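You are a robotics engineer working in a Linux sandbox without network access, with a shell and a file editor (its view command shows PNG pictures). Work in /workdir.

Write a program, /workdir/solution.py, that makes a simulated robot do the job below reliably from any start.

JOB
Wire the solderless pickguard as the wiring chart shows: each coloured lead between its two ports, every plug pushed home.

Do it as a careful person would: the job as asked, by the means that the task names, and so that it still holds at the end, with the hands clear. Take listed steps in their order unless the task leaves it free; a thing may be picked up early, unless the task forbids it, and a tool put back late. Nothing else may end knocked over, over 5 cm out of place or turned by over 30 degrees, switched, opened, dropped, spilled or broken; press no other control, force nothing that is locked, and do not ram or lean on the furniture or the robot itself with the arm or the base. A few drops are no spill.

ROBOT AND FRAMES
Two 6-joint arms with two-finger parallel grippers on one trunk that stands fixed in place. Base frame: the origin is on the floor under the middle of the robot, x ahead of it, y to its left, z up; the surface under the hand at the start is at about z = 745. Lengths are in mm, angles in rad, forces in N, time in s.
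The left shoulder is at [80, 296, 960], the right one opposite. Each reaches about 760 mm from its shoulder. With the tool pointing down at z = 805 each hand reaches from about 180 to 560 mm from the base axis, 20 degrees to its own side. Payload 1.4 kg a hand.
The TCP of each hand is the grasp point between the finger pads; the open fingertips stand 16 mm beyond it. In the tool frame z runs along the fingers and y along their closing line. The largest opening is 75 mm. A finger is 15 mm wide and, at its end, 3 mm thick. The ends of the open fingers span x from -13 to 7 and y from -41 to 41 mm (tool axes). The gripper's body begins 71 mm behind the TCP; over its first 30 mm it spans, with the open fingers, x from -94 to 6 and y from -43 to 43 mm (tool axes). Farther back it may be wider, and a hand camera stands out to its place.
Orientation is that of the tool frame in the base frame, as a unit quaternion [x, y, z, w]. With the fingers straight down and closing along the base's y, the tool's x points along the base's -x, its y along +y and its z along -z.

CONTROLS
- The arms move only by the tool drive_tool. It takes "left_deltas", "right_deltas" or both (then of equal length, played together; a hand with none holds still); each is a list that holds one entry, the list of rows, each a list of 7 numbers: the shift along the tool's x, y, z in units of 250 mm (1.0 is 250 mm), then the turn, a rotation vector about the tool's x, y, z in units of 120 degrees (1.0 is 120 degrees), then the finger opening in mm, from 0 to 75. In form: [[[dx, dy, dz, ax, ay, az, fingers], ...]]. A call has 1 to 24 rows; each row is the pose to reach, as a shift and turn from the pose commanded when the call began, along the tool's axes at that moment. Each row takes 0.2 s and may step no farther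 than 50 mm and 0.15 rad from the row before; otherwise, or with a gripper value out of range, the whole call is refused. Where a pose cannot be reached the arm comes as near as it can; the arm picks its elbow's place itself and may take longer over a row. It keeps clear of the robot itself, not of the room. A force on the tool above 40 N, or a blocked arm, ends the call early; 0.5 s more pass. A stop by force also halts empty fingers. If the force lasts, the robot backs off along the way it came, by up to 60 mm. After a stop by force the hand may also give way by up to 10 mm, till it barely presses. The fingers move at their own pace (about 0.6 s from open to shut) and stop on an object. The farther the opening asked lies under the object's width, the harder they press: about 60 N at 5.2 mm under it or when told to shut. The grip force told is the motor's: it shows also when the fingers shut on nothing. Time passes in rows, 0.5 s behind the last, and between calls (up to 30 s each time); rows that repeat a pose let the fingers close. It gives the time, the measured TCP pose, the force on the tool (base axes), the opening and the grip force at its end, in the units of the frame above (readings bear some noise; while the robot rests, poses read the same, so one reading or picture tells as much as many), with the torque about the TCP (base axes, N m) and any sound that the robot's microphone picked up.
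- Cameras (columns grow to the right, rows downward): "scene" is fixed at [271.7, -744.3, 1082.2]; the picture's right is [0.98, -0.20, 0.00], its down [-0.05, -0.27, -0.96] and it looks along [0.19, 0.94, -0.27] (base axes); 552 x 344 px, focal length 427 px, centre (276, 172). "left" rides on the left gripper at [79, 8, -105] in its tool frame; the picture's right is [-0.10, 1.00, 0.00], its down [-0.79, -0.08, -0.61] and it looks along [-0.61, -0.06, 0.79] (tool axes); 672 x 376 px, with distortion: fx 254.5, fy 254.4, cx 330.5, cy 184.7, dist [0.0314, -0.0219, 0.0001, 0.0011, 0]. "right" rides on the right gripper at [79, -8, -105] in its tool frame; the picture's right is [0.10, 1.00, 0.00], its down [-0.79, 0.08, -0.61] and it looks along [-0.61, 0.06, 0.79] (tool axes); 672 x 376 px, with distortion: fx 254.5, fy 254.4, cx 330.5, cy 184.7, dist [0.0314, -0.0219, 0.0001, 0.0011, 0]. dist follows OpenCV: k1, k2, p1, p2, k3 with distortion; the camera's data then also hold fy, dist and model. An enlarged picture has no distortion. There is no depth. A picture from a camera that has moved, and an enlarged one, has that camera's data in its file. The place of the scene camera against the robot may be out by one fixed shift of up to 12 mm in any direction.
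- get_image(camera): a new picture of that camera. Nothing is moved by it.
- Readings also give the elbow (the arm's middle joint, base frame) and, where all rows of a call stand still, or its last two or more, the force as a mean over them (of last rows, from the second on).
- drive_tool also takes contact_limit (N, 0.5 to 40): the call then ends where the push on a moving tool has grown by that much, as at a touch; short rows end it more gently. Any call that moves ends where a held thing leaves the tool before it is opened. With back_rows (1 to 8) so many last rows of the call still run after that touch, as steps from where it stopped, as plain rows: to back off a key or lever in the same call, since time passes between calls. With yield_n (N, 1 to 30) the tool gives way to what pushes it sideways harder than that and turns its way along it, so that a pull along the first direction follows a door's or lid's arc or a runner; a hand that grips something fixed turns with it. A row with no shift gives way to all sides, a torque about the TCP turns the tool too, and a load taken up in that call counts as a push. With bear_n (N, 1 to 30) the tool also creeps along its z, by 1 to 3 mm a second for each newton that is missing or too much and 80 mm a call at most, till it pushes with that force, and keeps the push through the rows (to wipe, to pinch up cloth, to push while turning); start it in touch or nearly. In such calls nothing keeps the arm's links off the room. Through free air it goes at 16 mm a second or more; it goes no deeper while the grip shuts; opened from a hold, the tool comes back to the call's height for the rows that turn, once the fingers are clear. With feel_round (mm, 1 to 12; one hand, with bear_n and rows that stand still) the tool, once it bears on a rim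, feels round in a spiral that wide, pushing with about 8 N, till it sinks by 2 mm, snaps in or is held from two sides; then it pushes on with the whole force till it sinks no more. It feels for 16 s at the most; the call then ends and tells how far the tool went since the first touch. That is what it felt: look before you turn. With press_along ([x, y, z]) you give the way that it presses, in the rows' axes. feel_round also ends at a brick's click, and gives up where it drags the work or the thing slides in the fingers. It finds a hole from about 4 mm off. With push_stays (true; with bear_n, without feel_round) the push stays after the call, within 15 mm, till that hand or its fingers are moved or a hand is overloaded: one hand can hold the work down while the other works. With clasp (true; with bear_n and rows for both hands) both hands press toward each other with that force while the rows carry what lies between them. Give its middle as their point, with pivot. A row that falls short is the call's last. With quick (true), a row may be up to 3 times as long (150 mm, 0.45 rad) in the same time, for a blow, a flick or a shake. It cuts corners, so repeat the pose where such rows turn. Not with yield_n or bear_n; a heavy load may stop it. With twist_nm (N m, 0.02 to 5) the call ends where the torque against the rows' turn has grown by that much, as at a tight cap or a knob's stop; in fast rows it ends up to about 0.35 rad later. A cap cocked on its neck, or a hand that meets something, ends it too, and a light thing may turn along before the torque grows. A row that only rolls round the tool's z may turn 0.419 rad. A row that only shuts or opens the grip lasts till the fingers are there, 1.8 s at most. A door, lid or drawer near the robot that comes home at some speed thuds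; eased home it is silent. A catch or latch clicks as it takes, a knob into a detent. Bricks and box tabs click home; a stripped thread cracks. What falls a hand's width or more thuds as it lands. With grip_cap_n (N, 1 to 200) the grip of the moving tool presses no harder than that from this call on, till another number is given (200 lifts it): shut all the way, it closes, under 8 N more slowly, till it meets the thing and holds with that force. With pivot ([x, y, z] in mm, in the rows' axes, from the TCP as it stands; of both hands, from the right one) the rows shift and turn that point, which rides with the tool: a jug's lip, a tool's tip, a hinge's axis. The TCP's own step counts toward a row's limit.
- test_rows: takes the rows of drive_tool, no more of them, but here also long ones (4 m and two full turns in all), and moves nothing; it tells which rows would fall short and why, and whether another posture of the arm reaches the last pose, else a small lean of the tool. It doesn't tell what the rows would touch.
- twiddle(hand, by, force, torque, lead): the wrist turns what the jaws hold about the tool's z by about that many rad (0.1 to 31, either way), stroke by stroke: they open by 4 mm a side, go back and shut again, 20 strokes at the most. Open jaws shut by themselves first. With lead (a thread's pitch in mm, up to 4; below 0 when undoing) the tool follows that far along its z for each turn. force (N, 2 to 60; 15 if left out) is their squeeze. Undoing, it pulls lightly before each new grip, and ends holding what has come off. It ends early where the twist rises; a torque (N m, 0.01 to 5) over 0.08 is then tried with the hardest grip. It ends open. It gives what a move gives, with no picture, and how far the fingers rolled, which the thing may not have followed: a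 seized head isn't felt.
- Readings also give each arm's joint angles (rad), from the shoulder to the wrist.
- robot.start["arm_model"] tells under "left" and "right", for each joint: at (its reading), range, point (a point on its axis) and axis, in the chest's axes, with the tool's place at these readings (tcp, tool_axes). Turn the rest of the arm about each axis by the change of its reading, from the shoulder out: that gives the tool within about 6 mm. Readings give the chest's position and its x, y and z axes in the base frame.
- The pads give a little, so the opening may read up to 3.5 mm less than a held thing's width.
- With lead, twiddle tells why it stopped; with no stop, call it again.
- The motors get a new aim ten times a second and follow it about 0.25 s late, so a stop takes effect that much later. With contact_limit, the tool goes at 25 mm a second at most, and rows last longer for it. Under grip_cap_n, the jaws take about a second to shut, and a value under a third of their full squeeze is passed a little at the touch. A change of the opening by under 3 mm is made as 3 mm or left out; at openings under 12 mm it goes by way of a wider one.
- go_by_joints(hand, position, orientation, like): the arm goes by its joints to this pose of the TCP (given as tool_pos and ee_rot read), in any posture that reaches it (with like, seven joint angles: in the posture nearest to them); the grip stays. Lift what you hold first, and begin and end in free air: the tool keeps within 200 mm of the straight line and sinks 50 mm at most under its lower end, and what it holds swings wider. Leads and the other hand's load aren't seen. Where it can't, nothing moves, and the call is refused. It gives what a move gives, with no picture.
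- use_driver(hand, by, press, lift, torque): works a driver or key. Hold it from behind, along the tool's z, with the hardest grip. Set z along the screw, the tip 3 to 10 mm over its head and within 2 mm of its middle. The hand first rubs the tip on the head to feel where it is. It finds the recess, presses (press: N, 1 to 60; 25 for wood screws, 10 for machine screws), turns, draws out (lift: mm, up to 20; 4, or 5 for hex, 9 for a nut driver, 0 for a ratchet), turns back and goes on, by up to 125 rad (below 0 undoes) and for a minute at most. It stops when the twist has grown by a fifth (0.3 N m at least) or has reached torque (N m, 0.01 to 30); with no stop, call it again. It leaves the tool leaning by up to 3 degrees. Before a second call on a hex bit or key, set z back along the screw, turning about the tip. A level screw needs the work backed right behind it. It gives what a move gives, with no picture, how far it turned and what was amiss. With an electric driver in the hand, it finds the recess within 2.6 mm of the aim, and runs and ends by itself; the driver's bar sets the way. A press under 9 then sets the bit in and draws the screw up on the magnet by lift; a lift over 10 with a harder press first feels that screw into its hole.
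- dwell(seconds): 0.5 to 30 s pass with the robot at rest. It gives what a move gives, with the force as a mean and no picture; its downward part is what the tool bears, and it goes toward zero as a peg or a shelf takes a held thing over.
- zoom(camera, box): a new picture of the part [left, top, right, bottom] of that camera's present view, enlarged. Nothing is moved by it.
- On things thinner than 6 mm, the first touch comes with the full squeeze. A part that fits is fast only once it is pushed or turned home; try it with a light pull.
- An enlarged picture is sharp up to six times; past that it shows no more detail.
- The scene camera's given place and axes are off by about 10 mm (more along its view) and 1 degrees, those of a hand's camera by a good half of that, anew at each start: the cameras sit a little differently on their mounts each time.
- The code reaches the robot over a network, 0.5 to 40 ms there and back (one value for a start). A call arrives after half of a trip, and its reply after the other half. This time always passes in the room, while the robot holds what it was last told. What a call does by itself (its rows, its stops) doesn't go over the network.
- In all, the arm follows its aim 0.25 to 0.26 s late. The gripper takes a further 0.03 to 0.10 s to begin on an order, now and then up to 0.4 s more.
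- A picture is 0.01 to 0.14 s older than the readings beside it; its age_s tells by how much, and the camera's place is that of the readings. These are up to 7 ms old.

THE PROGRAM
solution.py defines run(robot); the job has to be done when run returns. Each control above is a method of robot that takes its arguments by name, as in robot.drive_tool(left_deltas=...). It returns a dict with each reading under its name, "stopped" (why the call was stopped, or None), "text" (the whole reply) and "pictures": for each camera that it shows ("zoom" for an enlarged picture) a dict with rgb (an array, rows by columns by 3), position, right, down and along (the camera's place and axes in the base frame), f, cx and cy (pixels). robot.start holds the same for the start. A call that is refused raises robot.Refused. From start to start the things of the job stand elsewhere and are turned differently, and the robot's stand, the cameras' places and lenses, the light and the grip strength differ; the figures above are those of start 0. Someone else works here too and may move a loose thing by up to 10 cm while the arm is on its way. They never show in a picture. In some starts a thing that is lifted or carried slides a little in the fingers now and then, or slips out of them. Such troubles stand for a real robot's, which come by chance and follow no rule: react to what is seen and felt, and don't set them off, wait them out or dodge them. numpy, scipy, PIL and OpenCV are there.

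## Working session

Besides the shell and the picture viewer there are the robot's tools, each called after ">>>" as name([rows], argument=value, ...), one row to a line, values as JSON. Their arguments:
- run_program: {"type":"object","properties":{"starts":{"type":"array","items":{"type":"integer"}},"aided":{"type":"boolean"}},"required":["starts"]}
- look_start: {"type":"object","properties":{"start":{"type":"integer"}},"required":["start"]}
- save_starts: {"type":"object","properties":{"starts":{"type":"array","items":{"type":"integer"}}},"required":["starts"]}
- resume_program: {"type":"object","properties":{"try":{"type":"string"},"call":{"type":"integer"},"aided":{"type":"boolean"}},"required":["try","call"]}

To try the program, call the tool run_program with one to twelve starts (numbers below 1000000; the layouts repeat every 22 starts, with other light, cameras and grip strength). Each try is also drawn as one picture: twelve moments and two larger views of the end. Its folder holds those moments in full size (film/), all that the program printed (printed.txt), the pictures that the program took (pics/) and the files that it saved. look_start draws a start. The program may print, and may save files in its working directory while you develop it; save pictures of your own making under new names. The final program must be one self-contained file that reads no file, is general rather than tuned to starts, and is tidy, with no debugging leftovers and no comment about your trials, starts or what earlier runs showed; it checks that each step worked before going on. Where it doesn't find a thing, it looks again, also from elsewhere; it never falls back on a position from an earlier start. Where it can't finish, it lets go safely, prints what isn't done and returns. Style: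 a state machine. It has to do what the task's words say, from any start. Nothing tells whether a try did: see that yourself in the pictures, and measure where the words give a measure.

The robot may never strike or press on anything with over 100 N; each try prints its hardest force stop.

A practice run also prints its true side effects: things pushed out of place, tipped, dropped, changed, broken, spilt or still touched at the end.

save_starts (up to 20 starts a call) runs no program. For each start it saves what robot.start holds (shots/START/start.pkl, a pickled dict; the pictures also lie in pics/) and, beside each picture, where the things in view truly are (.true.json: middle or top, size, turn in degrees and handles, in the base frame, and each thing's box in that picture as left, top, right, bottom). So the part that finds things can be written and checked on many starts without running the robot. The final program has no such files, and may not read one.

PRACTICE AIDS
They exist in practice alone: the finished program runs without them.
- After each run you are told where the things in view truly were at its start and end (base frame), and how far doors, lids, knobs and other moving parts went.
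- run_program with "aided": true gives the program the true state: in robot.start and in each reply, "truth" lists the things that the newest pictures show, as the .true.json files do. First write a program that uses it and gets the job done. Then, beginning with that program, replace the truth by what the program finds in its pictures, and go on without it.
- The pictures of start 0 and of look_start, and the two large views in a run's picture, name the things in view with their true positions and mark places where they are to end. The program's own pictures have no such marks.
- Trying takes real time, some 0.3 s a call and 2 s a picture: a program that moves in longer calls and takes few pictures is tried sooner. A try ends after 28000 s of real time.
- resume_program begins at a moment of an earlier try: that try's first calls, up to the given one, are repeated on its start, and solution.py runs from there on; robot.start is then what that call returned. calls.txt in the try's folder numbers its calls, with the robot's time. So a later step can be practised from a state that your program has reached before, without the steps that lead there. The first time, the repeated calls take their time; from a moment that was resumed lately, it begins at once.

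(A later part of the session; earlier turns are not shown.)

```bash
cd /workdir; cat dev/bench.py dev/plugs.py
```

```text
from hand import *

# ---------------------------------------------------------------------------
# What is known of the bench
# ---------------------------------------------------------------------------


class Plug:
    """`facing` is 1 where the cord leaves along the board's x, and -1 where it leaves against it."""

    def __init__(self, colour, facing, hole=None):
        self.colour, self.facing, self.hole = colour, facing, hole
        self.proud = False

    def frame_in(self, hole, height=0.0):
        return shift(*(HOLES[hole] + height * UP)) @ turn("z", 90 - 90 * self.facing)


class Bench:
    def __init__(self):
        self.base = np.eye(4)
        self.hands, self.plugs, self.sounds = [], [], ""
        self.fixed_edges, self.fixed_boxes = board_model()
        self.plug_edges = Edges.box((-5, 5, -6, 6, 0, BODY), ANY, 2.0, 1.0)
        self.note = lambda *a, **k: None  # DEV

    def partner(self, plug):
        return next(other for other in self.plugs if other.colour == plug.colour and other is not plug)

    def boxes(self):
        plugs = [np.repeat(HOLES[plug.hole], 2) + (-5, 5, -6, 6, 0, BODY) for plug in self.plugs if plug.hole]
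        return np.vstack([self.fixed_boxes, *plugs])

    def edges(self, eye):
        """The edges that show from a place."""
        plugs = [self.plug_edges.moved(shift(*HOLES[plug.hole])) for plug in self.plugs if plug.hole]
        edges = Edges.join([self.fixed_edges, *plugs]).seen_from(eye)
        surface = edges.point + unit(edges.out) * (edges.round[:, None] + 0.2)
        return edges[~behind(surface, eye, self.boxes())]

    def clear_height(self, places, reach=14.0):
        """The top of whatever stands within `reach` of each place."""
        boxes, xy = self.boxes(), np.asarray(places)[:, None, :2]
        gap = np.linalg.norm(np.maximum(0, np.maximum(boxes[:, [0, 2]] - xy, xy - boxes[:, [1, 3]])), axis=2)
        return np.where(gap < reach, boxes[:, 5], 0).max(1)


def board_candidates(shot):
    """Likely frames of the board in the base frame, from the pattern of its green circuit boards."""
    cell, level = 3.0, 745 + DECK
    x, y = np.mgrid[100:760:cell, -450:450:cell]
    seen = apply(inv(shot.read), np.stack([x, y, np.full_like(x, level)], -1))
    pixels = shot.project(seen)
    rgb = shot.sample(shot.smooth, pixels) / np.median(shot.smooth.max(2))
    visible = shot.inside(pixels) & (seen[..., 2] > 50) & (shot.sample(shot.covered, pixels) == 0)
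    green = np.clip(((rgb[..., 1] - rgb[..., 0]) / (rgb.sum(2) + 0.15) - 0.02) * 12, 0, 1)
    evidence = np.where(visible, green - 0.3, 0).astype(np.float32)
    found = []
    for yaw in range(-24, 25, 4):
        grid = np.mgrid[-60:61, -60:61].transpose(1, 2, 0) * cell @ turn("z", yaw)[:2, :2]
        u, v = grid[..., 0], grid[..., 1]
        pattern = np.any([(u > a) & (u < b) & (v > c) & (v < d) for a, b, c, d in CIRCUIT_BOARDS], 0).astype(np.float32)
        pattern -= 0.7 * cv2.GaussianBlur(pattern, (0, 0), 5)
        score = cv2.filter2D(evidence, -1, pattern, borderType=cv2.BORDER_CONSTANT)
        at = np.unravel_index(score.argmax(), score.shape)
        found.append((score[at], shift(x[at], y[at], level - DECK) @ turn("z", yaw)))
    return [board for _, board in sorted(found, key=lambda item: -item[0])[:3]]


def find_board(shot, bench):
    """The best fit of the board's edges to a picture taken from above."""
    fits = []
    for board in board_candidates(shot):
        for rise in (-14, 0, 14):
            camera = inv(board) @ shot.read
            middle = apply(inv(camera), (-45, -20, DECK))
            camera = camera @ shift(*(-unit(middle) * rise))
            trace = Trace(shot, bench.edges(camera[:3, 3]), camera)
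            if len(trace) > 300:
                start = slid(camera, shot, trace.best_shift(7), middle[2])
                fits.append(Fit([shot], bench.edges, camera, doubt(shift(*middle), 15, 5), (7, 6, 5, 4, 3, 3, 2, 2), start))
                if fits[-1].share > 0.66:
                    return fits[-1]
    return max((fit for fit in fits if fit.share > 0.5), key=lambda fit: fit.good, default=None)


def colour_at(shot, camera, points):
    """The middle colour that a picture shows at some points; None if most are hidden."""
    seen = apply(inv(camera), points)
    pixels = shot.project(seen)[None]
    shown = (seen[:, 2] > 30) & shot.inside(pixels)[0] & (shot.sample(shot.covered, pixels)[0] == 0)
    return np.median(shot.sample(shot.smooth, pixels)[0, shown], 0) if shown.mean() > 0.3 else None


def white_of(hand):
    """The colour of the ports' white tops in the hand's last wide picture."""
    rims = [HOLES[port] + (x, y, 0) for port in PORTS for x, y in ((-6, -6), (-6, 6), (-5, 0), (0, 7), (0, -7))]
    camera = hand.pose @ hand.mount
    colours = [colour_at(hand.wide, camera, points) for points in np.reshape(rims, (len(PORTS), -1, 3))]
    return np.percentile([colour for colour in colours if colour is not None], 60, axis=0)


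def unlike(rgb, colour):
    """How far colours, as shares of white, are from a named one, in usual deviations."""
    rgb, known = np.maximum(rgb, 0.02), np.array(COLOURS[colour])
    total = rgb.sum(-1)
    hue = np.linalg.norm(rgb / total[..., None] - known / known.sum(), axis=-1)
    return np.hypot(hue / 0.035, np.log(total / known.sum()) / 0.35)


def read_racks(hands):
    """The colour of the lead in each row of the racks; None if too many rows are hidden."""
    inside = np.mgrid[-2:3:2, -2:3:2, 7:14:3].reshape(3, -1).T
    names, cost = list(CHART), np.zeros((len(RACK_ROWS), len(CHART)))
    for row, y in enumerate(RACK_ROWS):
        hand = hands[y < 0]
        seen = [colour_at(hand.wide, hand.pose @ hand.mount, inside + (x, y, RACK_TOP)) for x in RACK_ENDS]
        seen = [rgb / hand.white for rgb in seen if rgb is not None]
        if seen:
            rgb = max(seen, key=lambda rgb: unlike(rgb, "wood"))
            cost[row] = [min(unlike(rgb, name), 6) for name in names]
    rows, columns = linear_sum_assignment(cost)
    hands[0].bench.note('colours', cost=np.round(cost[rows, columns], 1), names=[names[column] for column in columns])  # DEV
    return [names[column] for column in columns] if (~cost.any(1)).sum() < 2 else None
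from bench import *

# ---------------------------------------------------------------------------
# Seeing plugs: in a hole, between the pads, and free
# ---------------------------------------------------------------------------

BODY_MAP, NOSE_MAP = 8, 9


def sight_standing(hand, plug, camera):
    """The frame of a plug in its hole, from the last enlarged picture; None if it is not there."""
    fits, loose = [], plug.hole in RACK_HOLES
    for yaw in (0, -18, 18) if loose else (0,):
        prior = inv(plug.frame_in(plug.hole) @ turn("z", yaw)) @ camera
        information = doubt(inv(prior), *(((1.2, 1.2, 0.4), (4, 4, 10)) if loose else ((0.05, 0.3, 1.5), (1, 0.3, 2))))
        fits.append(Fit([hand.close], standing_plug, prior, information, (14, 10, 6, 4, 3, 2, 2)))
    best = max(fits, key=lambda fit: fit.good)
    hand.bench.note('standing', hand, fit=best, plug=plug, frame=camera @ inv(best.camera))  # DEV
    return camera @ inv(best.camera) if best.share > 0.36 and best.count > 50 else None


def sight_held(hand):
    """Find how the plug sits between the pads, from its four level edges in the last enlarged picture.

    How far it is from the camera hardly shows, and is kept; but a long shift is taken as a slide along its axis.
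    """
    shot, eye, middle = hand.close, hand.mount[:3, 3], apply(hand.hold, MIDDLE)
    sight = unit((middle - eye) * (1, 0, 1))
    across, steps, clear = np.cross((0, 1, 0), sight), np.arange(-24, 24, 0.1), []
    for strip in (np.arange(-2.4, 2.5, 0.2), np.r_[-5.1:-4.1:0.1, 4.2:5.2:0.1]):
        grid = middle + steps[:, None, None] * across + strip[:, None] * (0, 1, 0)
        profile = np.log(shot.sample(shot.smooth, shot.project(apply(inv(hand.mount), grid))) + 12).mean(1)
        change = np.linalg.norm(np.roll(profile, 3, 0) - np.roll(profile, -3, 0), axis=1)
        clear.append(change / (change + 0.17))
    corners = (-1.6, 0, -6.6), (-4, 0, 1), (-4.45, 0, BODY), (4, 0, 15.8)
    tilts, shifts = np.arange(-15, 15.1, 0.5), np.arange(-7, 7.01, 0.1)
    seen = np.array([apply(about(middle, turn("y", tilt)) @ hand.hold, corners) for tilt in tilts]) - eye
    places = (seen @ across + (0.4, 1, 0, -1)) / (seen @ sight) * ((middle - eye) @ sight)
    score = sum(np.interp(places[:, k, None] + shifts, steps, profile)
                for k, profile in enumerate((clear[0], clear[1], (clear[0] + clear[1]) / 2, clear[1])))
    i, j = np.unravel_index((score - 0.03 * shifts ** 2 - 0.013 * tilts[:, None] ** 2).argmax(), score.shape)
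    near, axis = np.clip(shifts[j], -2, 2), hand.hold[:3, 2]
    hand.hold = shift(*(near * across + (shifts[j] - near) * axis / (axis @ across))) @ about(middle, turn("y", tilts[i])) @ hand.hold
    hand.bench.note('held', hand, hold=hand.hold, a=shifts[j], t=tilts[i], sc=score[i, j], pics=[shot.picture['index']])  # DEV


def colour_maps(rgb, colour):
    """From 1 to 0: how like a lead's colour some colours (as shares of white) are, and how unlike black."""
    return 1 / (1 + (unlike(rgb, colour) / 3.5) ** 4), 1 - 1 / (1 + (rgb.mean(-1) / 0.33) ** 6)


def plug_marks(eye):
    """Points on and around a plug, seen from a place: for each the map that counts there, and its weight."""
    body = np.vstack([np.mgrid[-3:4:6, -4:5:8, 2:16:6.5].reshape(3, -1).T, BOOT + np.outer((0, 3), (1, 0, 0))])
    nose = np.mgrid[0:1, -2:3:2, -6:-1:2].reshape(3, -1).T
    nose = nose[~behind(nose, eye, np.array([(-5.8, 5.8, -6.8, 6.8, -0.8, BODY)]), 0)]
    rim = Edges.box((-5, 5, -6, 6, 0, BODY), ANY, 4).seen_from(eye)
    outward = unit(np.cross(rim.along, eye - rim.point))
    around = rim.point + 2 * outward * np.sign((outward * rim.out).sum(1, keepdims=True))
    parts = (body, BODY_MAP, 0.4 / len(body)), (around, BODY_MAP, -0.4 / len(around)), (nose, NOSE_MAP, -0.02)
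    return (np.vstack([points for points, _, _ in parts]),
            *(np.concatenate([np.full(len(part[0]), part[k]) for part in parts]) for k in (1, 2)))


@lru_cache(None)
def plug_looks():
    """A free plug in many attitudes, seen along z: its turn, and for each of its features a place, a map and a weight."""
    looks = []
    for k in range(200):
        view = Rot.from_euler("YZ", (np.arccos(1 - (k + 0.5) / 100), 2.39996 * k)).as_matrix()
        eye = MIDDLE - 180 * view[2]
        edges, (marks, kinds, weights) = loose_plug(eye), plug_marks(eye)
        length = np.linalg.norm(np.cross(edges.along, view[2]), axis=1) * np.where(edges.point[:, 2] < 0, 0.6, 1)
        edges = edges[np.searchsorted(length.cumsum(), (np.arange(50) + 0.5) / 50 * length.sum())]
        points = np.vstack([edges.point + unit(edges.out) * edges.round[:, None], marks]) - MIDDLE
        points /= 1 + points @ view[2][:, None] / 180
        for roll in range(0, 360, 12):
            R = turn("z", roll)[:3, :3] @ view
            directions = np.round(np.arctan2(edges.along @ R[1], edges.along @ R[0]) / np.pi * 8).astype(int) % 8
            looks.append((R, points @ R[:2].T, np.r_[directions, kinds], np.float32([0.02] * 50 + [*weights])))
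    return looks


def feature_maps(shot, white, colour, plane, half):
    """For each square mm of a plane before the camera: the edges in eight directions, and the colour maps."""
    grid = np.mgrid[-half:half + 1, -half:half + 1, 0:1].reshape(3, 2 * half + 1, -1).T
    pixels = shot.project(apply(plane, grid))
    rgb = shot.sample(cv2.GaussianBlur(shot.smooth, (0, 0), 0.4 * shot.f / plane[2, 3]), pixels)
    gx, gy = (cv2.Sobel(np.log(rgb + 12), -1, *d, ksize=1) for d in ((1, 0), (0, 1)))
    change = np.array([np.linalg.norm(gy * np.cos(a) - gx * np.sin(a), axis=2) for a in np.arange(8) * np.pi / 8])
    change = np.maximum(0, change - np.roll(change, 4, 0))
    maps = np.float32([*(cv2.GaussianBlur(c / (c + 0.15), (0, 0), 0.5) for c in change), *colour_maps(rgb / white, colour)])
    return maps * (shot.inside(pixels) & (shot.sample(shot.covered, pixels) == 0))


def guess_plugs(shot, white, colour, expected, reach, spread):
    """Frames that a plug may have in the camera's frame, within `reach` mm and `spread` degrees of an expected one."""
    point, found, guesses = apply(expected, MIDDLE), [], []
    right = unit(np.cross((0, 1, 0), point))
    plane = frame(np.c_[right, np.cross(unit(point), right), unit(point)], point)
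    windows = sliding_window_view(feature_maps(shot, white, colour, plane, reach + 25), (2 * reach + 1,) * 2, (1, 2))
    attitude = (inv(plane) @ expected)[:3, :3]
    for R, places, kinds, weights in plug_looks():
        for scale in (0.88, 1.0, 1.14) if (R * attitude).sum() > 0.99 + 2 * np.cos(spread * DEGREE) else ():
            x, y = np.round(places.T * scale).astype(int) + 25
            score = np.tensordot(weights, windows[kinds, y, x], 1)
            found.append((score.max(), np.unravel_index(score.argmax(), score.shape), scale, R))
    for _, (row, column), scale, R in sorted(found, key=lambda item: -item[0])[:500]:
        plug = frame(plane[:3, :3] @ R, apply(plane, (column - reach, row - reach, 0)) / scale) @ shift(*-MIDDLE)
        if all(angle(plug, other) > 20 or np.linalg.norm((plug - other)[:2, 3]) > 8 for other in guesses):
            guesses.append(plug)
        if len(guesses) > spread / 5:
            break
    return guesses


def fit_loose(shot, white, colour, start):
    """A fit of a free plug from a guess of its frame. Its `merit` also counts the colours."""
    fit = Fit([shot], loose_plug, inv(start), doubt(start @ shift(*MIDDLE), 12, 10), (10, 8, 6, 4, 3, 2, 2))
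    marks, kinds, weights = plug_marks(fit.camera[:3, 3])
    body, nose = colour_maps(shot.sample(shot.smooth, shot.project(apply(inv(fit.camera), marks))[None])[0] / white, colour)
    fit.merit = fit.share + weights @ np.where(kinds == BODY_MAP, body, nose) + 0.0004 * min(fit.count, 250)
    return fit


def sight_loose(hand, colour, expected, reach, spread, trust):
    """The frame of a free plug, or None. It is searched within `reach` mm and `spread` degrees of an expected frame.

    The plug's body looks alike from several sides; `trust` is how much the expected attitude counts among them.
    """
    camera = hand.pose @ hand.mount
    expected = inv(camera) @ expected
    shot = hand.shot(apply(hand.mount @ expected, MIDDLE), np.clip(0.72 * expected[2, 3] / (reach + 14), 1.5, 5.5))
    merit = lambda fit: fit.merit - trust * min(1, angle(inv(fit.camera), expected) / 60)
    fits = [fit_loose(shot, hand.white, colour, guess) for guess in guess_plugs(shot, hand.white, colour, expected, reach, spread)]
    alike = [turn("z", yaw) @ turn("x", flip) for yaw in (0, 90, 180, 270) for flip in (0, 180)]
    for turns in (alike, [turn(axis, degrees) for axis in "xyz" for degrees in (-12, 12)]):
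        fits += [fit_loose(shot, hand.white, colour, inv(best.camera) @ about(MIDDLE, T))
                 for best in sorted(fits, key=merit)[-2:] for T in turns]
    best = max(fits, key=merit)
    hand.bench.note('loose', hand, fit=best, frame=camera @ inv(best.camera), expected=expected, merit=best.merit, colour=colour, white=hand.white)  # DEV
    return camera @ inv(best.camera) if best.share > 0.45 and best.merit > 0.7 and best.count > 80 else None


def patches(hand, colour):
    """Places where the last wide picture shows a patch of a lead's colour, about as big as a plug; the clearest first."""
    shot, camera, bench = hand.wide, hand.pose @ hand.mount, hand.bench
    grid = np.mgrid[-190:136:2, -430:380:2, 0:1][..., 0].transpose(1, 2, 0).astype(float)
    places, boxes = grid.reshape(-1, 3), bench.boxes()
    places[:, 2] = bench.clear_height(places, 0.1) + 7
    seen = apply(inv(camera), grid)
    pixels = shot.project(seen)
    sockets = [apply(inv(camera), [*product(*box.reshape(3, 2))]) for box in boxes if box[5] >= PORT_TOP]
    hidden = shot.covered | shot.silhouette([hull for hull in sockets if hull[:, 2].min() > 10], 1)
    shown = shot.inside(pixels) & (seen[..., 2] > 50) & (shot.sample(hidden, pixels) == 0)
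    shown &= ~behind(places, camera[:3, 3], boxes).reshape(shown.shape)
    like = np.float32(colour_maps(shot.sample(shot.smooth, pixels) / hand.white, colour)[0] * shown)
    score = cv2.blur(cv2.erode(like, np.ones((3, 3))), (3, 3)) - 1.2 * cv2.blur(like, (19, 19))
    peaks = (score > 0.2) & (score >= cv2.dilate(score, np.ones((19, 19))))
    return grid[peaks][np.argsort(-score[peaks])][:5]
```

```bash
cd /workdir; cat dev/skills.py dev/pair.py
```

```text
from bench import *

# ---------------------------------------------------------------------------
# Moving one plug from hole to hole
# ---------------------------------------------------------------------------

OPEN = 24.0
TRAVEL = 140.0
PADS = np.array([0.5, 0.0, 10.5])
NOSE_VIEW = (2, 0, 20)
HOVER = 3.5
TRIALS = ((0.4, 0), (0.4, 0), (0.4, 0), (1.3, 0), (-0.6, 0), (0.4, 0.7), (0.4, -0.7), (2.0, 0), (-1.5, 0))


def grasp_pose(place, lean, height=0.0):
    """The tool frame that holds an upright plug standing at a place."""
    return pointing(place + (10.5 + height) * UP, lean) @ shift(*-PADS)


def holds_plug(hand):
    return 9.0 < hand.width < 12.2


def raised(pose):
    """A pose lifted to the height for travel; the hand leans more, as its wrist needs that."""
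    rise = max(0, TRAVEL - pose[2, 3])
    return shift(0, 0, rise) @ pose @ turn("y", -min(12, rise / 6))


def resting_pose(hand):
    return hand.bench.base @ pointing((290, 330 * hand.side, 990), 20)


def resting(hand):
    return np.linalg.norm((hand.pose - resting_pose(hand))[:3, 3]) < 40


def rest(hand):
    """Take an empty hand up and out of the other's way."""
    if not resting(hand):
        hand.go([raised(hand.pose), resting_pose(hand)], pace=40)


def travel(hand, goal, opening=None):
    """Take the empty hand up, across and down to a pose."""
    rest(hand.other)
    start = hand.pose
    if np.linalg.norm(goal[:2, 3] - start[:2, 3]) > 12:
        hand.go([raised(start), raised(goal)], opening, pace=35)
        hand.fix()
    hand.go([goal], opening)


def sight_standing(hand, plug):
    """The frame of a plug in its hole, from the last enlarged picture; None if it is not there."""
    camera, fits = hand.pose @ hand.mount, []
    loose = plug.hole in RACK_HOLES
    for yaw in (0, -18, 18) if loose else (0,):
        prior = inv(plug.frame_in(plug.hole) @ turn("z", yaw)) @ camera
        information = doubt(inv(prior), (1.2, 1.2, 0.4) if loose else 0.5, (4, 4, 10) if loose else 2)
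        fits.append(Fit([hand.close], standing_plug, prior, information, (14, 10, 6, 4, 3, 2, 2)))
    best = max(fits, key=lambda fit: fit.good)
    hand.bench.note('standing', hand, fit=best, plug=plug, frame=camera @ inv(best.camera))  # DEV
    return camera @ inv(best.camera) if best.share > 0.36 and best.count > 50 else None


def fit_held(shot, prior, mm, degrees):
    """Fit a plug that can shift in the pads by `mm` (across and along the line of sight) and turn by `degrees`."""
    nose = apply(inv(prior), -NOSE * UP)
    across = unit(np.cross(prior[1, :3], nose))
    pivot = frame(np.c_[across, np.cross(unit(nose), across), unit(nose)], nose)
    return Fit([shot], held_plug, prior, doubt(pivot, (mm[0], 0.3, mm[1]), (0.3, degrees, 0.3)), (10, 7, 5, 3, 2, 2))


def sight_held(hand):
    """Fit the held plug to the last enlarged picture. How far it is from the camera hardly shows, and is kept."""
    shot, prior = hand.mask(hand.close, 0), inv(hand.hold) @ hand.mount
    fit = fit_held(shot, prior, (1.0, 0.01), 0.7)
    if fit.share < 0.42:
        across = unit(np.cross(prior[:3, 3], (0, 1, 0)))
        starts = [shift(*(across * mm + 10 * UP)) @ turn("y", degrees) @ shift(*(-10 * UP)) @ prior
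                  for mm in np.arange(-7, 7.1, 0.7) for degrees in range(-30, 31, 6)]
        starts.sort(key=lambda start: -Trace(shot, held_plug(start[:3, 3])[::2], start).match(0, 4)[0])
        slipped = max((fit_held(shot, start, (2.0, 1.5), 5) for start in starts[:4]), key=lambda fit: fit.good)
        hand.bench.note('slid?', hand, was=fit.good, now=slipped.good, sh=slipped.share)  # DEV
        if slipped.share > 0.42 and slipped.good > 1.4 * fit.good:
            fit = slipped
    hand.bench.note('held', hand, fit=fit, frame=hand.mount @ inv(fit.camera))  # DEV
    hand.hold = hand.mount @ inv(fit.camera)


def squared(hold):
    """A plug's frame in the tool's frame as the flat pads leave it."""
    up = unit(hold[:3, 2] * (1, 0, 1))
    side = np.array([0, np.sign(hold[1, 1]), 0])
    return frame(np.c_[np.cross(side, up), side, up], hold[:3, 3] * (1, 0, 1))


def inspect(hand, plug, lean):
    """Look at a plug from close above its hole, if need be from two places. Gives its frame, or None if it is gone."""
    place = HOLES[plug.hole]
    for back, height in ((0, 20), (7, 34)):
        travel(hand, grasp_pose(place - (back, 0, 0), lean, height), OPEN)
        hand.fix(apply(inv(hand.pose), place + 9 * UP))
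        standing = sight_standing(hand, plug)
        if standing is not None:
            return standing
    print(f"the {plug.colour} plug is not in {plug.hole}")
    plug.hole = None
    return None


def pick(hand, plug, lean):
    """Grip a plug and draw it out of its hole. Tells whether it stood there."""
    standing = inspect(hand, plug, lean)
    if standing is None:
        return False
    goal = grasp_pose(standing[:3, 3], lean)
    for _ in range(5):
        hand.creep(goal)
        hand.fix()
        if (np.abs(goal[:3, 3] - hand.pose[:3, 3]) < (1.4, 2.0, 1.0)).all():
            break
    hand.grip(0)
    if not holds_plug(hand):
        raise Trouble(f"the fingers did not close on the {plug.colour} plug")
    hand.hold = squared(inv(hand.pose) @ frame(plug.frame_in(plug.hole)[:3, :3], standing[:3, 3]))
    hand.plug, hand.square, hand.bench.sounds = plug, plug.facing > 0, ""
    for rise in (17, 6, 6) if plug.hole in PORTS else (11,):
        hand.rise(rise, pace=3)
        if "pop" in hand.bench.sounds:
            break
    plug.hole = None
    hand.fix(NOSE_VIEW)
    sight_held(hand)
    return True


def carry_path(bench, start, goal):
    """Places for a held plug on its way, with its nose clear of all that stands there."""
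    n = int(np.linalg.norm((goal - start)[:2]) / 8) + 2
    places = np.linspace(start, goal, n)
    need = bench.clear_height(places) + NOSE + 8
    apart = np.linalg.norm(places[:, None, :2] - places[:, :2], axis=2)
    places[:, 2] = np.maximum(places[:, 2], (need - 1.0 * apart).max(1))
    return [*places, goal]


def carry(hand, hole, detour=None):
    """Bring the held plug over a hole, by way of another place if one is given and in reach."""
    goal = hand.plug.frame_in(hole, NOSE + 10)
    pose_for = lambda place: frame(goal[:3, :3], place) @ inv(hand.hold)
    stops = [(hand.pose @ hand.hold)[:3, 3], goal[:3, 3]]
    if detour is not None and hand.room(pose_for(detour)) > 0:
        stops.insert(1, detour)
    hand.go([pose_for(place) for leg in zip(stops, stops[1:]) for place in carry_path(hand.bench, *leg)], pace=12)
    hand.fix()


def nose_from(hand, hole):
    """Where the tip of the held plug's nose is, from the mouth of a hole."""
    return apply(hand.pose @ hand.hold, -NOSE * UP) - HOLES[hole]


def push_in(hand, hole, offset):
    """Line the nose up with a port and push. Tells whether the plug snapped home."""
    over = lambda: shift(*offset, 0) @ hand.plug.frame_in(hole, NOSE + HOVER) @ inv(hand.hold)
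    for _ in range(4):
        hand.creep(over())
        hand.fix(NOSE_VIEW)
        sight_held(hand)
        hand.bench.note('line', hand, miss=nose_from(hand, hole), F=hand.force)  # DEV
        if np.abs(nose_from(hand, hole) - (*offset, HOVER)).max() < 2.5:
            break
    while hand.creeps < 3:
        hand.creep(over())
        hand.bench.note('line', hand, miss=nose_from(hand, hole))  # DEV
    free, depth, hand.bench.sounds = hand.force[2], 14, ""
    snapped = lambda: "snap" in hand.bench.sounds
    hand.creep(over(), HOVER + depth)
    while not snapped() and hand.force[2] - free < 25 and depth < 33:
        hand.rise(-3, pace=1.5)
        depth += 3
    hand.bench.note('push', hand, depth=depth, force=hand.force[2] - free, snapped=snapped())  # DEV
    hand.rise(depth - (NOSE + 2 if snapped() else 4), pace=4)
    return snapped()


def insert(hand, hole):
    """Push the held plug home in a port."""
    for offset in TRIALS:
        snapped = push_in(hand, hole, offset)
        hand.fix(NOSE_VIEW, keep=False)
        sight_held(hand)
        hand.bench.note('sunk', hand, nose=nose_from(hand, hole), F=hand.force)  # DEV
        if snapped:
            hand.plug.hole = hole
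            return
        height = nose_from(hand, hole)[2]
        if abs(height) < 3:
            sight = unit(apply(hand.hold, -NOSE * UP) - hand.mount[:3, 3])
            hand.hold = shift(*(sight * -height / (hand.pose[2, :3] @ sight) * 0.5)) @ hand.hold
        hand.rise(12, pace=4)
    colour = hand.plug.colour
    let_go(hand)
    raise Trouble(f"the {colour} plug does not go into {hole}")


def let_go(hand):
    hand.grip(OPEN)
    hand.plug = None


def withdraw(hand):
    """Open the hand, draw it back along its fingers and take it out of the way."""
    let_go(hand)
    if not resting(hand):
        hand.go([hand.pose @ shift(0, 0, -40)], pace=10)
        rest(hand)


def seat(hand, hole, detour=None):
    """Put the held plug into a port and take the hand off it."""
    carry(hand, hole, detour)
    insert(hand, hole)
    let_go(hand)
    hand.rise(26, pace=8)
from skills import *

# ---------------------------------------------------------------------------
# Taking both plugs of a lead, one in each hand
# ---------------------------------------------------------------------------

BEND = 21.0
APART = 104.0


def upright_hold(lean):
    """A plug's frame in the tool's frame, with its cord leading away from the camera."""
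    return inv(grasp_pose(np.zeros(3), lean))


def hanging_from(held):
    """The frame of the plug that hangs from a held one. Its top turns to where the cord leaves."""
    bend, out = np.arccos(-held[2, 0]), unit(held[:3, 0] * (1, 1, 0))
    boot = apply(held, BOOT) + 2 * BEND * np.sin(bend / 2) * out - (CORD - 2 * BEND * (1 - np.cos(bend / 2))) * UP
    R = np.c_[UP, np.cross(out, UP), out]
    return frame(R, boot - R @ BOOT)


def lift_clear(hand, centre=None):
    """Raise the held plug, in an arc about the other end of its cord if that is known, till that end hangs free."""
    start = hand.pose
    boot = apply(start @ hand.hold, BOOT)
    if boot[2] > 250:
        return
    if centre is None:
        steps = [max(0, 200 - boot[2]) * k / 5 * UP for k in range(1, 6)]
    else:
        out = unit((boot - centre) * (1, 1, 0))
        steps = [centre + radius * (np.cos(a * DEGREE) * out + np.sin(a * DEGREE) * UP) - boot
                 for a, radius in ((15, 141), (30, 138), (45, 136), (62, 135), (70, 175))]
    poses = [shift(*step) @ start @ turn("y", -3 * k) for k, step in enumerate(steps)]
    hand.go(poses, pace=12)
    hand.go([shift(0, 0, 70) @ poses[-1] @ turn("y", -15)], pace=20)


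def present(holder):
    """Hold the lead high, so that the top of the hanging plug faces the other hand."""
    s = holder.side
    pose = pointing((0, 0, 0), 78) @ turn("z", -78 * s * np.sign(holder.hold[0, 0]))
    back = -(pose @ holder.hold)[:3, 0]
    heading = 58 * s - np.degrees(np.arctan2(back[1], back[0]))
    holder.go_base([shift(460, 150 * s, 1320) @ turn("z", heading) @ pose], pace=25)


def hanging_plug(eye):
    """The edges that show of a plug with the first piece of its cord."""
    side = unit(np.cross((1, 0, 0), eye - BOOT))
    cord = [Edges.line(BOOT + (3, 0, 0), BOOT + (13, 0, 0), s * side, ANY, 0.6, radius=1.1) for s in (-1, 1)]
    return Edges.join([free_plug(eye), *cord])


def sight_hanging(hand, expected, reach, turns=(0,)):
    """The frame, in the tool's frame, of a hanging plug within `reach` mm of where it is expected; or None."""
    middle = apply(expected, (0, 0, 7))
    depth = apply(inv(hand.mount), middle)[2]
    shot = hand.shot(middle, np.clip(0.72 * depth / (reach + 14), 2, 5.5))
    pixel, starts = shot.f / depth, []
    for degrees in turns:
        for scale in (0.88, 1.0, 1.13) if reach > 15 else (1.0,):
            camera = inv(expected @ shift(*BOOT) @ turn("x", degrees) @ shift(*-BOOT)) @ hand.mount
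            camera = camera @ shift(*(apply(inv(camera), (0, 0, 7)) * (1 - scale)))
            trace = Trace(shot, hanging_plug(camera[:3, 3])[::2], camera)
            if len(trace) > 20:
                score, pixels = trace.match(reach * pixel, round(0.9 * pixel))
                starts.append((score, slid(camera, shot, pixels, depth * scale)))
    fits = []
    for _, start in sorted(starts, key=lambda item: -item[0])[:4]:
        information = doubt(inv(start) @ shift(0, 0, 7), 12, (15, 6, 6))
        fits.append(Fit([shot], hanging_plug, start, information, (10, 8, 6, 4, 3, 2, 2)))
    best = max(fits, key=lambda fit: fit.good, default=None)
    if best is not None:  # DEV
        hand.bench.note('hanging', hand, fit=best, frame=hand.mount @ inv(best.camera), expected=expected)  # DEV
    return hand.mount @ inv(best.camera) if best is not None and best.share > 0.45 else None


def catch(hand, plug, hanging, lean):
    """Grip the plug that hangs at about the given frame, from its top."""
    wanted = upright_hold(lean)
    hand.go([hanging @ inv(wanted) @ shift(0, 0, -70)], 50, pace=40)
    seen = sight_hanging(hand, inv(hand.pose) @ hanging, 32, range(-60, 61, 20))
    for attempt in range(7):
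        if seen is None:
            raise Trouble(f"the {plug.colour} plug is not seen hanging from its cord")
        miss = apply(seen, 10.5 * UP) - PADS
        if (np.abs(miss) < (2.0, 3.0, 1.3)).all():
            break
        hanging = hand.pose @ seen
        if attempt < 2:
            hand.go([hanging @ inv(wanted) @ shift(0, 0, -30 * (attempt == 0))], 36, pace=12)
        else:
            hand.creep(hand.pose @ shift(*miss))
        seen = sight_hanging(hand, inv(hand.pose) @ hanging, 10)
    hand.grip(0)
    if seen is None or not holds_plug(hand):
        raise Trouble(f"the fingers did not close on the hanging {plug.colour} plug")
    hand.plug, hand.hold, hand.square, plug.facing = plug, squared(seen), True, 1
    hand.close = hand.shot(NOSE_VIEW, 5.5)
    sight_held(hand)


def part_hands(holder, catcher):
    """Take the hands from one above the other to side by side."""
    s, base = holder.side, holder.bench.base
    go_together({holder: [base @ pointing((460, 135 * s, 1220), 65, -25 * s) @ turn("z", 10 * s)],
                 catcher: [base @ pointing((460, 40 * s, 1160), 85, 40 * s)]})


def bring_down(first, hole):
    """Take both plugs down to the board: the first hand's over the hole, the other's beside it."""
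    second = first.other
    for height, above, tilt in ((75, 5, 12), (24, 26, 0)):
        places = {first: HOLES[hole] + height * UP, second: HOLES[hole] + (0, APART * second.side, height + above)}
        tilts = {first: tilt, second: 32 - tilt / 2}
        go_together({hand: [shift(*places[hand]) @ turn("x", -tilts[hand] * hand.side) @ inv(hand.hold)] for hand in places})
        if tilt:
            second.fix()
        first.fix()


def lay_down(hand):
    """Let go of a plug from just above the board."""
    place = (hand.pose @ hand.hold)[:3, 3]
    place[2] = hand.bench.clear_height([place], 30)[0] + NOSE + 10
    hand.go([grasp_pose(place, 25)], pace=15)
    withdraw(hand)
```

```bash
cd /workdir; cat dev/plan.py dev/machine.py dev/devlog.py
```

```text
import heapq
from functools import lru_cache
from pair import *

# ---------------------------------------------------------------------------
# Planning. Where a hand cannot reach a port, it puts its plug into a free one
# for the time being, and the plugs are then moved on one at a time.
# ---------------------------------------------------------------------------

LEANS, CATCH_LEAN = (12, 16, 20, 24, 28, 32), 24


def least_lean(hand, place):
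    """The least lean with which a hand works at a place; None if it is out of reach."""
    for lean in LEANS:
        if all(hand.room(shift(5, 0, 0) @ grasp_pose(place, lean, height)) > 0.1 for height in (30, 0)):
            return lean
    return None


def spans(a, b):
    """Whether a cord is long enough for plugs in these two ports."""
    return np.linalg.norm(HOLES[a] - HOLES[b]) < CORD - 30


def middle_of(colour):
    return sum(HOLES[port] for port in CHART[colour]) / 2


def outward(colour):
    """The side of the board, along its y, on which the slack of a lead is laid."""
    return 1 if middle_of(colour)[1] > 0 else -1


class Planner:
    def __init__(self, bench):
        self.hands, self.to_base = bench.hands, inv(bench.base)
        self.lean = {(hand, port): least_lean(hand, HOLES[port]) for hand in self.hands for port in PORTS}

    def leftward(self, place):
        return apply(self.to_base, place)[1]

    def nearest_hand(self, place):
        """The hand that best reaches a place, after the lean it needs."""
        options = [(least_lean(hand, place) or 99, hand) for hand in self.hands]
        lean, hand = min(options, key=lambda option: (option[0], -option[1].side * self.leftward(place)))
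        if lean not in LEANS:
            raise Trouble("a plug is out of reach")
        return lean, hand

    @lru_cache(None)
    def mover(self, a, b):
        """The lean and the hand that take a plug from one port to another; None if neither hand can."""
        options = [(max(self.lean[hand, a], self.lean[hand, b]), hand) for hand in self.hands
                   if self.lean[hand, a] and self.lean[hand, b]]
        side = self.leftward((HOLES[a] + HOLES[b]) / 2)
        return min(options, key=lambda option: (option[0], -option[1].side * side), default=None)

    @lru_cache(None)
    def walks(self, goal, taken):
        """For each pair of ports that a lead's plugs may stand in: the cost of going on to the goal, and the next pair."""
        best, queue = {}, [(0.0, goal, goal), (0.0, goal[::-1], goal)]
        free = [port for port in PORTS if port not in taken]
        while queue:
            cost, pair, after = heapq.heappop(queue)
            if pair in best:
                continue
            best[pair] = cost, after
            for k in (0, 1):
                moved, fixed = pair[k], pair[1 - k]
                for port in free:
                    before = (fixed, port) if k else (port, fixed)
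                    if before not in best and port not in pair and spans(port, fixed) and self.mover(port, moved):
                        crosses = (PORTS[port][1] > PORTS[fixed][1]) != (PORTS[moved][1] > PORTS[fixed][1])
                        step = 1 + 0.6 * crosses + self.mover(port, moved)[0] / 100
                        heapq.heappush(queue, (cost + step, before, pair))
        return best

    def first_ports(self, colour, taken):
        """The ports that the left and the right hand best put a lead's plugs into first; None if there are none."""
        options = []
        for pair, (cost, _) in self.walks(CHART[colour], taken).items():
            leans = [self.lean[hand, port] for hand, port in zip(self.hands, pair)]
            if all(lean and lean <= CATCH_LEAN for lean in leans):
                crosses = PORTS[pair[0]][1] < PORTS[pair[1]][1]
                options.append((cost + 0.6 * crosses + sum(leans) / 100, pair))
        return min(options, default=(0, None))[1]

    def order(self):
        """Each side of the board from the outside in, so that no slack lies on a free port; the farther side first."""
        last, *others = sorted(CHART, key=lambda colour: abs(middle_of(colour)[1]))
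        farther = 1 if self.leftward(np.zeros(3)) > 0 else -1
        return [*sorted(others[::-1], key=lambda colour: outward(colour) != farther), last]


def doubtful(planner, plugs, side):
    """Those plugs on one side of the board that do not show in their ports from above."""
    place = np.array([-75, 40 if side > 0 else -90, 170])
    hand = planner.nearest_hand(place * (1, 1, 0.3))[1]
    travel(hand, pointing(place, 15), 75)
    hand.fix()
    for plug in plugs:
        if (HOLES[plug.hole][1] + 30) * side > 0:
            hand.close = hand.shot(apply(inv(hand.pose), HOLES[plug.hole] + 9 * UP), 5.5)
            if sight_standing(hand, plug) is None:
                yield plug
from collections import Counter
from enum import Enum
from plan import *

# ---------------------------------------------------------------------------
# The state machine
# ---------------------------------------------------------------------------

State = Enum("State", "CALIBRATE LOCATE SURVEY CHOOSE TAKE FETCH LIFT CATCH LOWER SEAT WALK CHECK RECOVER DONE")
MAX_SETBACKS = 6
LOOKOUTS = ((320, 125, 975), (390, 105, 1000), (260, 105, 1000), (330, 230, 1000))


class Job:
    """Each state is the method of its name, and returns the next state."""

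    def __init__(self, robot):
        self.robot, self.bench = robot, Bench()
        self.hands = self.bench.hands = [Hand(robot, name, self.bench) for name in ("left", "right")]
        self.planner, self.setbacks = None, Counter()
        self.colour, self.targets, self.first, self.pivot = None, {}, None, None

    def run(self):
        state = State.CALIBRATE
        while state is not State.DONE:
            self.bench.note('state', job=self, state=state)  # DEV
            try:
                state = getattr(self, state.name.lower())()
            except (Trouble, self.robot.Refused) as trouble:
                print(f"{state.name}: {trouble}")
                self.bench.note('trouble', job=self, trouble=trouble)  # DEV
                self.setbacks[self.colour] += 1
                state = State.RECOVER if self.setbacks[self.colour] < MAX_SETBACKS + 3 else State.DONE
        left = [colour for colour in CHART if not self.wired(colour)]
        print(f"Not wired: {', '.join(left)}." if left else "All leads are wired.")

    @property
    def lead(self):
        return [plug for plug in self.bench.plugs if plug.colour == self.colour]

    @property
    def holders(self):
        return [hand for hand in self.hands if hand.plug]

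    def wired(self, colour):
        return {plug.hole for plug in self.bench.plugs if plug.colour == colour} == set(CHART[colour])

    def taken_ports(self):
        return frozenset(plug.hole for plug in self.bench.plugs if plug.colour != self.colour and plug.hole in PORTS)

    def lean_for(self, hand):
        return self.planner.lean[hand, self.targets[hand]]

    def calibrate(self):
        """Find how each camera sits on its gripper."""
        waiting = self.hands
        for lean in (20, 45, 5):
            go_together({hand: [self.bench.base @ pointing((290, 330 * hand.side, 990), lean)] for hand in waiting}, pace=40)
            waiting = [hand for hand in waiting if not hand.calibrate()]
            if not waiting:
                break
        return State.LOCATE

    def locate(self):
        """Find the board."""
        for x, y, z in LOOKOUTS:
            go_together({hand: [self.bench.base @ pointing((x, y * hand.side, z), 5)] for hand in self.hands}, pace=40)
            fits = {hand: find_board(hand.mask(hand.shot(), 3), self.bench) for hand in self.hands}
            poses = {hand: fit.camera @ inv(hand.mount) for hand, fit in fits.items() if fit}
            boards = [hand.read @ inv(pose) for hand, pose in poses.items()]
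            if boards:
                board = blend(boards[0], boards[-1], 0.5)
                self.bench.base = inv(shift(*board[:3, 3]) @ turn("z", np.arctan2(board[1, 0], board[0, 0]) / DEGREE))
                for hand, pose in poses.items():
                    self.bench.note('board', hand, fit=fits[hand])  # DEV
                    hand.learn(pose)
                return State.SURVEY
        raise Trouble("the pickguard is not seen")

    def survey(self):
        """Find which lead lies where in the racks."""
        for x, y in ((-45, 190), (-90, 150), (-20, 230)):
            go_together({hand: [pointing((x, y * hand.side, 220), 5)] for hand in self.hands}, pace=40)
            for hand in self.hands:
                hand.fix()
            colours = read_racks(self.hands)
            if colours:
                self.bench.plugs = [Plug(colour, 1 if x < 0 else -1, f"rack {x:+d} {y:+d}")
                                    for colour, y in zip(colours, RACK_ROWS) for x in RACK_ENDS]
                self.planner = Planner(self.bench)
                return State.CHOOSE
        raise Trouble("the leads are not seen")

    def choose(self):
        """Choose the next lead, and the port for each hand."""
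        todo = [colour for colour in self.planner.order() if not self.wired(colour) and self.setbacks[colour] < MAX_SETBACKS]
        self.colour = todo[0] if todo else None
        if not todo:
            return State.CHECK
        if all(plug.hole in PORTS for plug in self.lead):
            return State.WALK
        ports = self.planner.first_ports(self.colour, self.taken_ports())
        if ports is None:
            raise Trouble(f"the ports of the {self.colour} lead are out of reach")
        self.targets = dict(zip(self.hands, ports))
        return State.TAKE

    def take(self):
        """Draw one plug of the lead out of its hole."""
        plug = min(self.lead, key=lambda plug: (plug.hole is None, plug.facing < 0))
        if plug.hole is None:
            return State.FETCH
        place = HOLES[plug.hole]
        self.pivot = place * (-0.9, 1, 1) + BOOT[2] * UP if plug.hole in RACK_HOLES else None
        lean, hand = self.planner.nearest_hand(place)
        return State.LIFT if pick(hand, plug, max(lean, self.lean_for(hand))) else State.TAKE

    def fetch(self):
        raise Trouble(f"the {self.colour} lead is loose")

    def lift(self):
        """Lift the held plug till the other one hangs from it."""
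        holder, pivot, self.pivot = self.holders[0], self.pivot, None
        lift_clear(holder, pivot)
        self.bench.partner(holder.plug).hole = None
        return State.CATCH

    def catch(self):
        """Grip the hanging plug with the free hand. A plug that is held the wrong way round is then let hang in its turn."""
        holder = self.holders[0]
        catcher = holder.other
        present(holder)
        hanging = shift(0, 0, 5) @ hanging_from(holder.pose @ holder.hold)
        catch(catcher, self.bench.partner(holder.plug), hanging, self.lean_for(catcher))
        part_hands(holder, catcher)
        if holder.square:
            return State.LOWER
        holder.go_base([pointing((450, 135 * holder.side, 1110), 50, -15 * holder.side)])
        withdraw(holder)
        return State.CATCH

    def lower(self):
        """Bring both plugs down. The slack will lie on the side of the hand that goes second."""
        final = set(self.targets.values()) == set(CHART[self.colour])
        self.first = next(hand for hand in self.hands if (hand.side == outward(self.colour)) != final)
        bring_down(self.first, self.targets[self.first])
        return State.SEAT

    def seat(self):
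        """Push one held plug home."""
        hand = self.first if self.first.plug else self.first.other
        if not hand.other.plug:
            rest(hand.other)
            hand.fix()
        seat(hand, self.targets[hand], self.detour(hand) if hand is self.first and not hand.other.plug else None)
        return State.SEAT if self.holders else State.CHOOSE

    def detour(self, hand):
        """The place by which the last plug of a lead goes, to lay the slack outward."""
        fixed = self.bench.partner(hand.plug).hole
        if {fixed, self.targets[hand]} == set(CHART[self.colour]):
            return HOLES[fixed] + (0, (APART - 4) * outward(self.colour), 50)
        return None

    def walk(self):
        """Draw out a plug that stands in a port for the time being, to move it on."""
        ports = tuple(plug.hole for plug in self.lead)
        walks = self.planner.walks(CHART[self.colour], self.taken_ports())
        if ports not in walks:
            raise Trouble(f"the ports of the {self.colour} lead are taken")
        plug, goal = next((plug, goal) for plug, goal in zip(self.lead, walks[ports][1]) if plug.hole != goal)
        lean, self.first = self.planner.mover(plug.hole, goal)
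        self.targets[self.first] = goal
        return State.SEAT if pick(self.first, plug, lean) else State.CHOOSE

    def check(self):
        """Look whether every plug still stands in its port, closely where that is in doubt, and clear the hands."""
        seated = [plug for plug in self.bench.plugs if plug.hole in PORTS]
        for plug in [plug for side in (1, -1) for plug in doubtful(self.planner, seated, side)]:
            lean, hand = self.planner.nearest_hand(HOLES[plug.hole])
            inspect(hand, plug, lean)
        for hand in self.hands:
            rest(hand)
        return State.DONE if all(plug.hole for plug in seated) else State.CHOOSE

    def recover(self):
        """Find out what the hands still hold, and go on from there."""
        if self.setbacks[None] >= MAX_SETBACKS:
            return State.DONE
        if self.planner is None:
            return State.LOCATE
        for hand in self.hands:
            hand.grip(hand.opening)
            if not (hand.plug and holds_plug(hand)):
                withdraw(hand)
        if self.setbacks[self.colour] >= MAX_SETBACKS:
            for hand in self.holders:
                lay_down(hand)
        if len(self.holders) != 1:
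            return State.LOWER if self.holders else State.CHOOSE
        self.first = self.holders[0]
        self.first.plug.hole = None
        return State.SEAT if self.bench.partner(self.first.plug).hole in PORTS else State.LIFT


def run(robot):
    Job(robot).run()
"""development logging"""
import machine
from machine import *
import pickle,time,traceback
np.set_printoptions(precision=2,suppress=True,linewidth=220)
class Spy:
    def __init__(s,robot): s.r=robot; s.start=robot.start; s.Refused=robot.Refused; s.n=0; s.z=-1; s.last=robot.start
    def __getattr__(s,k):
        f=getattr(s.r,k)
        def g(**kw):
            r=f(**kw); s.n+=1; s.lastany=r; s.last=r if 't' in r else s.last
            if k=='zoom': s.z+=1; r['pictures']['zoom']['index']=s.z
            return r
        return g
def snapshot(job):
    hs=[{k:(job.bench.plugs.index(v) if k=='plug' and v else v) for k,v in vars(h).items() if k not in('robot','bench','wide','close')} for h in job.hands]
    return dict(hands=hs,base=job.bench.base,plugs=[dict(vars(p)) for p in job.bench.plugs],pivot=job.pivot,colour=job.colour,targets={h.name:t for h,t in job.targets.items()},first=job.first and job.first.name,setbacks=job.setbacks.copy(),lean=job.planner and {(h.name,p):l for (h,p),l in job.planner.lean.items()})
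def restore(job,s):
    b=job.bench; b.base=s['base']; b.plugs=[]
    for d in s['plugs']: p=Plug(d['colour'],d['facing']); vars(p).update(d); b.plugs.append(p)
    N={h.name:h for h in job.hands}
    for h,d in zip(job.hands,s['hands']):
        vars(h).update(d); h.plug=None if d['plug'] is None else b.plugs[d['plug']]
    job.pivot,job.colour,job.setbacks=s['pivot'],s['colour'],s['setbacks']; job.targets={N[k]:v for k,v in s['targets'].items()}; job.first=N.get(s['first'])
    if s['lean']: job.planner=Planner(b); job.planner.lean={(N[h],p):l for (h,p),l in s['lean'].items()}
class Log:
    def __init__(s,spy,hook=None): s.spy=spy; s.ev=[]; s.f=open('notes.txt','w'); s.hook=hook; s.snaps={}; s.t0=time.time(); s.say('start',time.strftime('%H:%M:%S')); s.c0=time.process_time()
    def say(s,*a): print(f"{s.spy.n} t{s.spy.last['t']}",*a,file=s.f,flush=True)
    def __call__(s,kind,hand=None,**k):
        if kind in('state','trouble'):
            job=k['job']; s.snaps[s.spy.n]=pickle.dumps((snapshot(job),k['state'].name if kind=='state' else 'RECOVER'))
            if kind=='state': s.say('=====',k['state'].name,job.colour,list(job.targets.values()),'real %.0f cpu %.0f'%(time.time()-s.t0,time.process_time()-s.c0))
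            else: s.say('!!!!! TROUBLE',k['trouble'])
            if s.hook: s.hook(kind,job,k.get('state'))
            return
        e=dict(kind=kind,n=s.spy.n); fit=k.pop('fit',None); plug=k.pop('plug',None)
        if hand is not None: e.update(hand=hand.name,mount=hand.mount,width=hand.width,read=hand.read,joints=hand.joints,pose=hand.pose,plugs=[(p.colour,p.facing,p.hole) for p in hand.bench.plugs])
        if fit is not None: e.update(camera=fit.camera,share=fit.share,count=fit.count,pics=[t.shot.picture.get('index') for t in getattr(fit,'traces',[])])
        if plug is not None: e['plug']=(plug.colour,plug.facing,plug.hole)
        h=hand.name[0] if hand else ''
        if kind=='drive':
            ex=[l for l in k['reply']['text'].split('\n') if not l.startswith(('left_','right_','chest','t:','left joints','right joints','stops so far'))]
            if ex or k['reply']['stopped']: s.say(h,'drive',ex,k['reply']['stopped'],'F',hand.force,'w',hand.width)
            return
        e.update(k); s.ev.append(e)
        if kind=='fix':
            T=fit.camera@inv(hand.mount); P=k['prior']@inv(hand.mount)
            s.say(h,'  fix',T[:3,3],'jump',T[:3,3]-P[:3,3],'%.1f deg share %.2f'%(angle(T,P),fit.share),fit.count,e['pics'],'w',hand.width)
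        elif 'frame' in k:
            F=k['frame']; s.say(h,'   ',kind,e.get('plug',''),F[:3,3],'up',np.degrees(F[:3,2][:2]),'yaw %.0f'%np.degrees(np.arctan2(F[1,0],F[0,0])),'share %.2f'%fit.share,fit.count,e['pics'])
        elif fit is not None: s.say(h,kind,fit.camera[:3,3],'share %.2f'%fit.share,fit.count,e['pics'])
        else: s.say(h,'    ',kind,*[f'{a}={np.round(b,2) if isinstance(b,(float,np.ndarray)) else b}' for a,b in k.items() if a!='camera'])
    def save(s): pickle.dump(s.ev,open('log.pkl','wb')); pickle.dump(s.snaps,open('snaps.pkl','wb'))
def launch(robot,hook=None,resume=None,body=None,state=None):
    """resume=(run folder prefix, call number as in notes.txt)"""
    import glob
    spy=Spy(robot); first=None
    if resume:
        snap,first=pickle.loads(pickle.load(open(glob.glob(f'/workdir/runs/{resume[0]}*')[0]+'/snaps.pkl','rb'))[resume[1]])
        spy.start=dict(pickle.load(open('/workdir/shots/0/start.pkl','rb'))); spy.n=resume[1]; spy.last=robot.start if 't' in robot.start else {'t':0}
    job=Job(spy); log=job.bench.note=Log(spy,hook)
    if resume: restore(job,snap); first=State[state or first]; job.calibrate=lambda: first
    try:
        if body: body(job)
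        else: job.run()
    except StopIteration: pass
    finally: log.say('END real %.0f cpu %.0f'%(time.time()-log.t0,time.process_time()-log.c0)); log.save()
    return job
def overview(job,y=0,x=-60,z=150,hand=None):
    hand=hand or job.hands[int(job.planner.leftward((x,y,0))<0)]
    travel(hand,pointing((x,y,z),20),75); s=hand.shot((20,0,90),2); job.bench.note('OVERVIEW',hand,pics=[s.picture['index']])
def scene(job,p,zoom=3):
    c=job.robot.start['pictures']['scene']; bench=job.bench
    d=apply(inv(bench.base),p)-c['position'];u=c['cx']+c['f']*d@c['right']/(d@c['along']);v=c['cy']+c['f']*d@c['down']/(d@c['along']);w,h=276/zoom,172/zoom
    u=np.clip(u,w,552-w);v=np.clip(v,h,344-h)
    r=job.robot.zoom(camera='scene',box=[int(u-w),int(v-h),int(u+w),int(v+h)]); bench.note.say('SCENE',r['pictures']['zoom']['index']); return r
```

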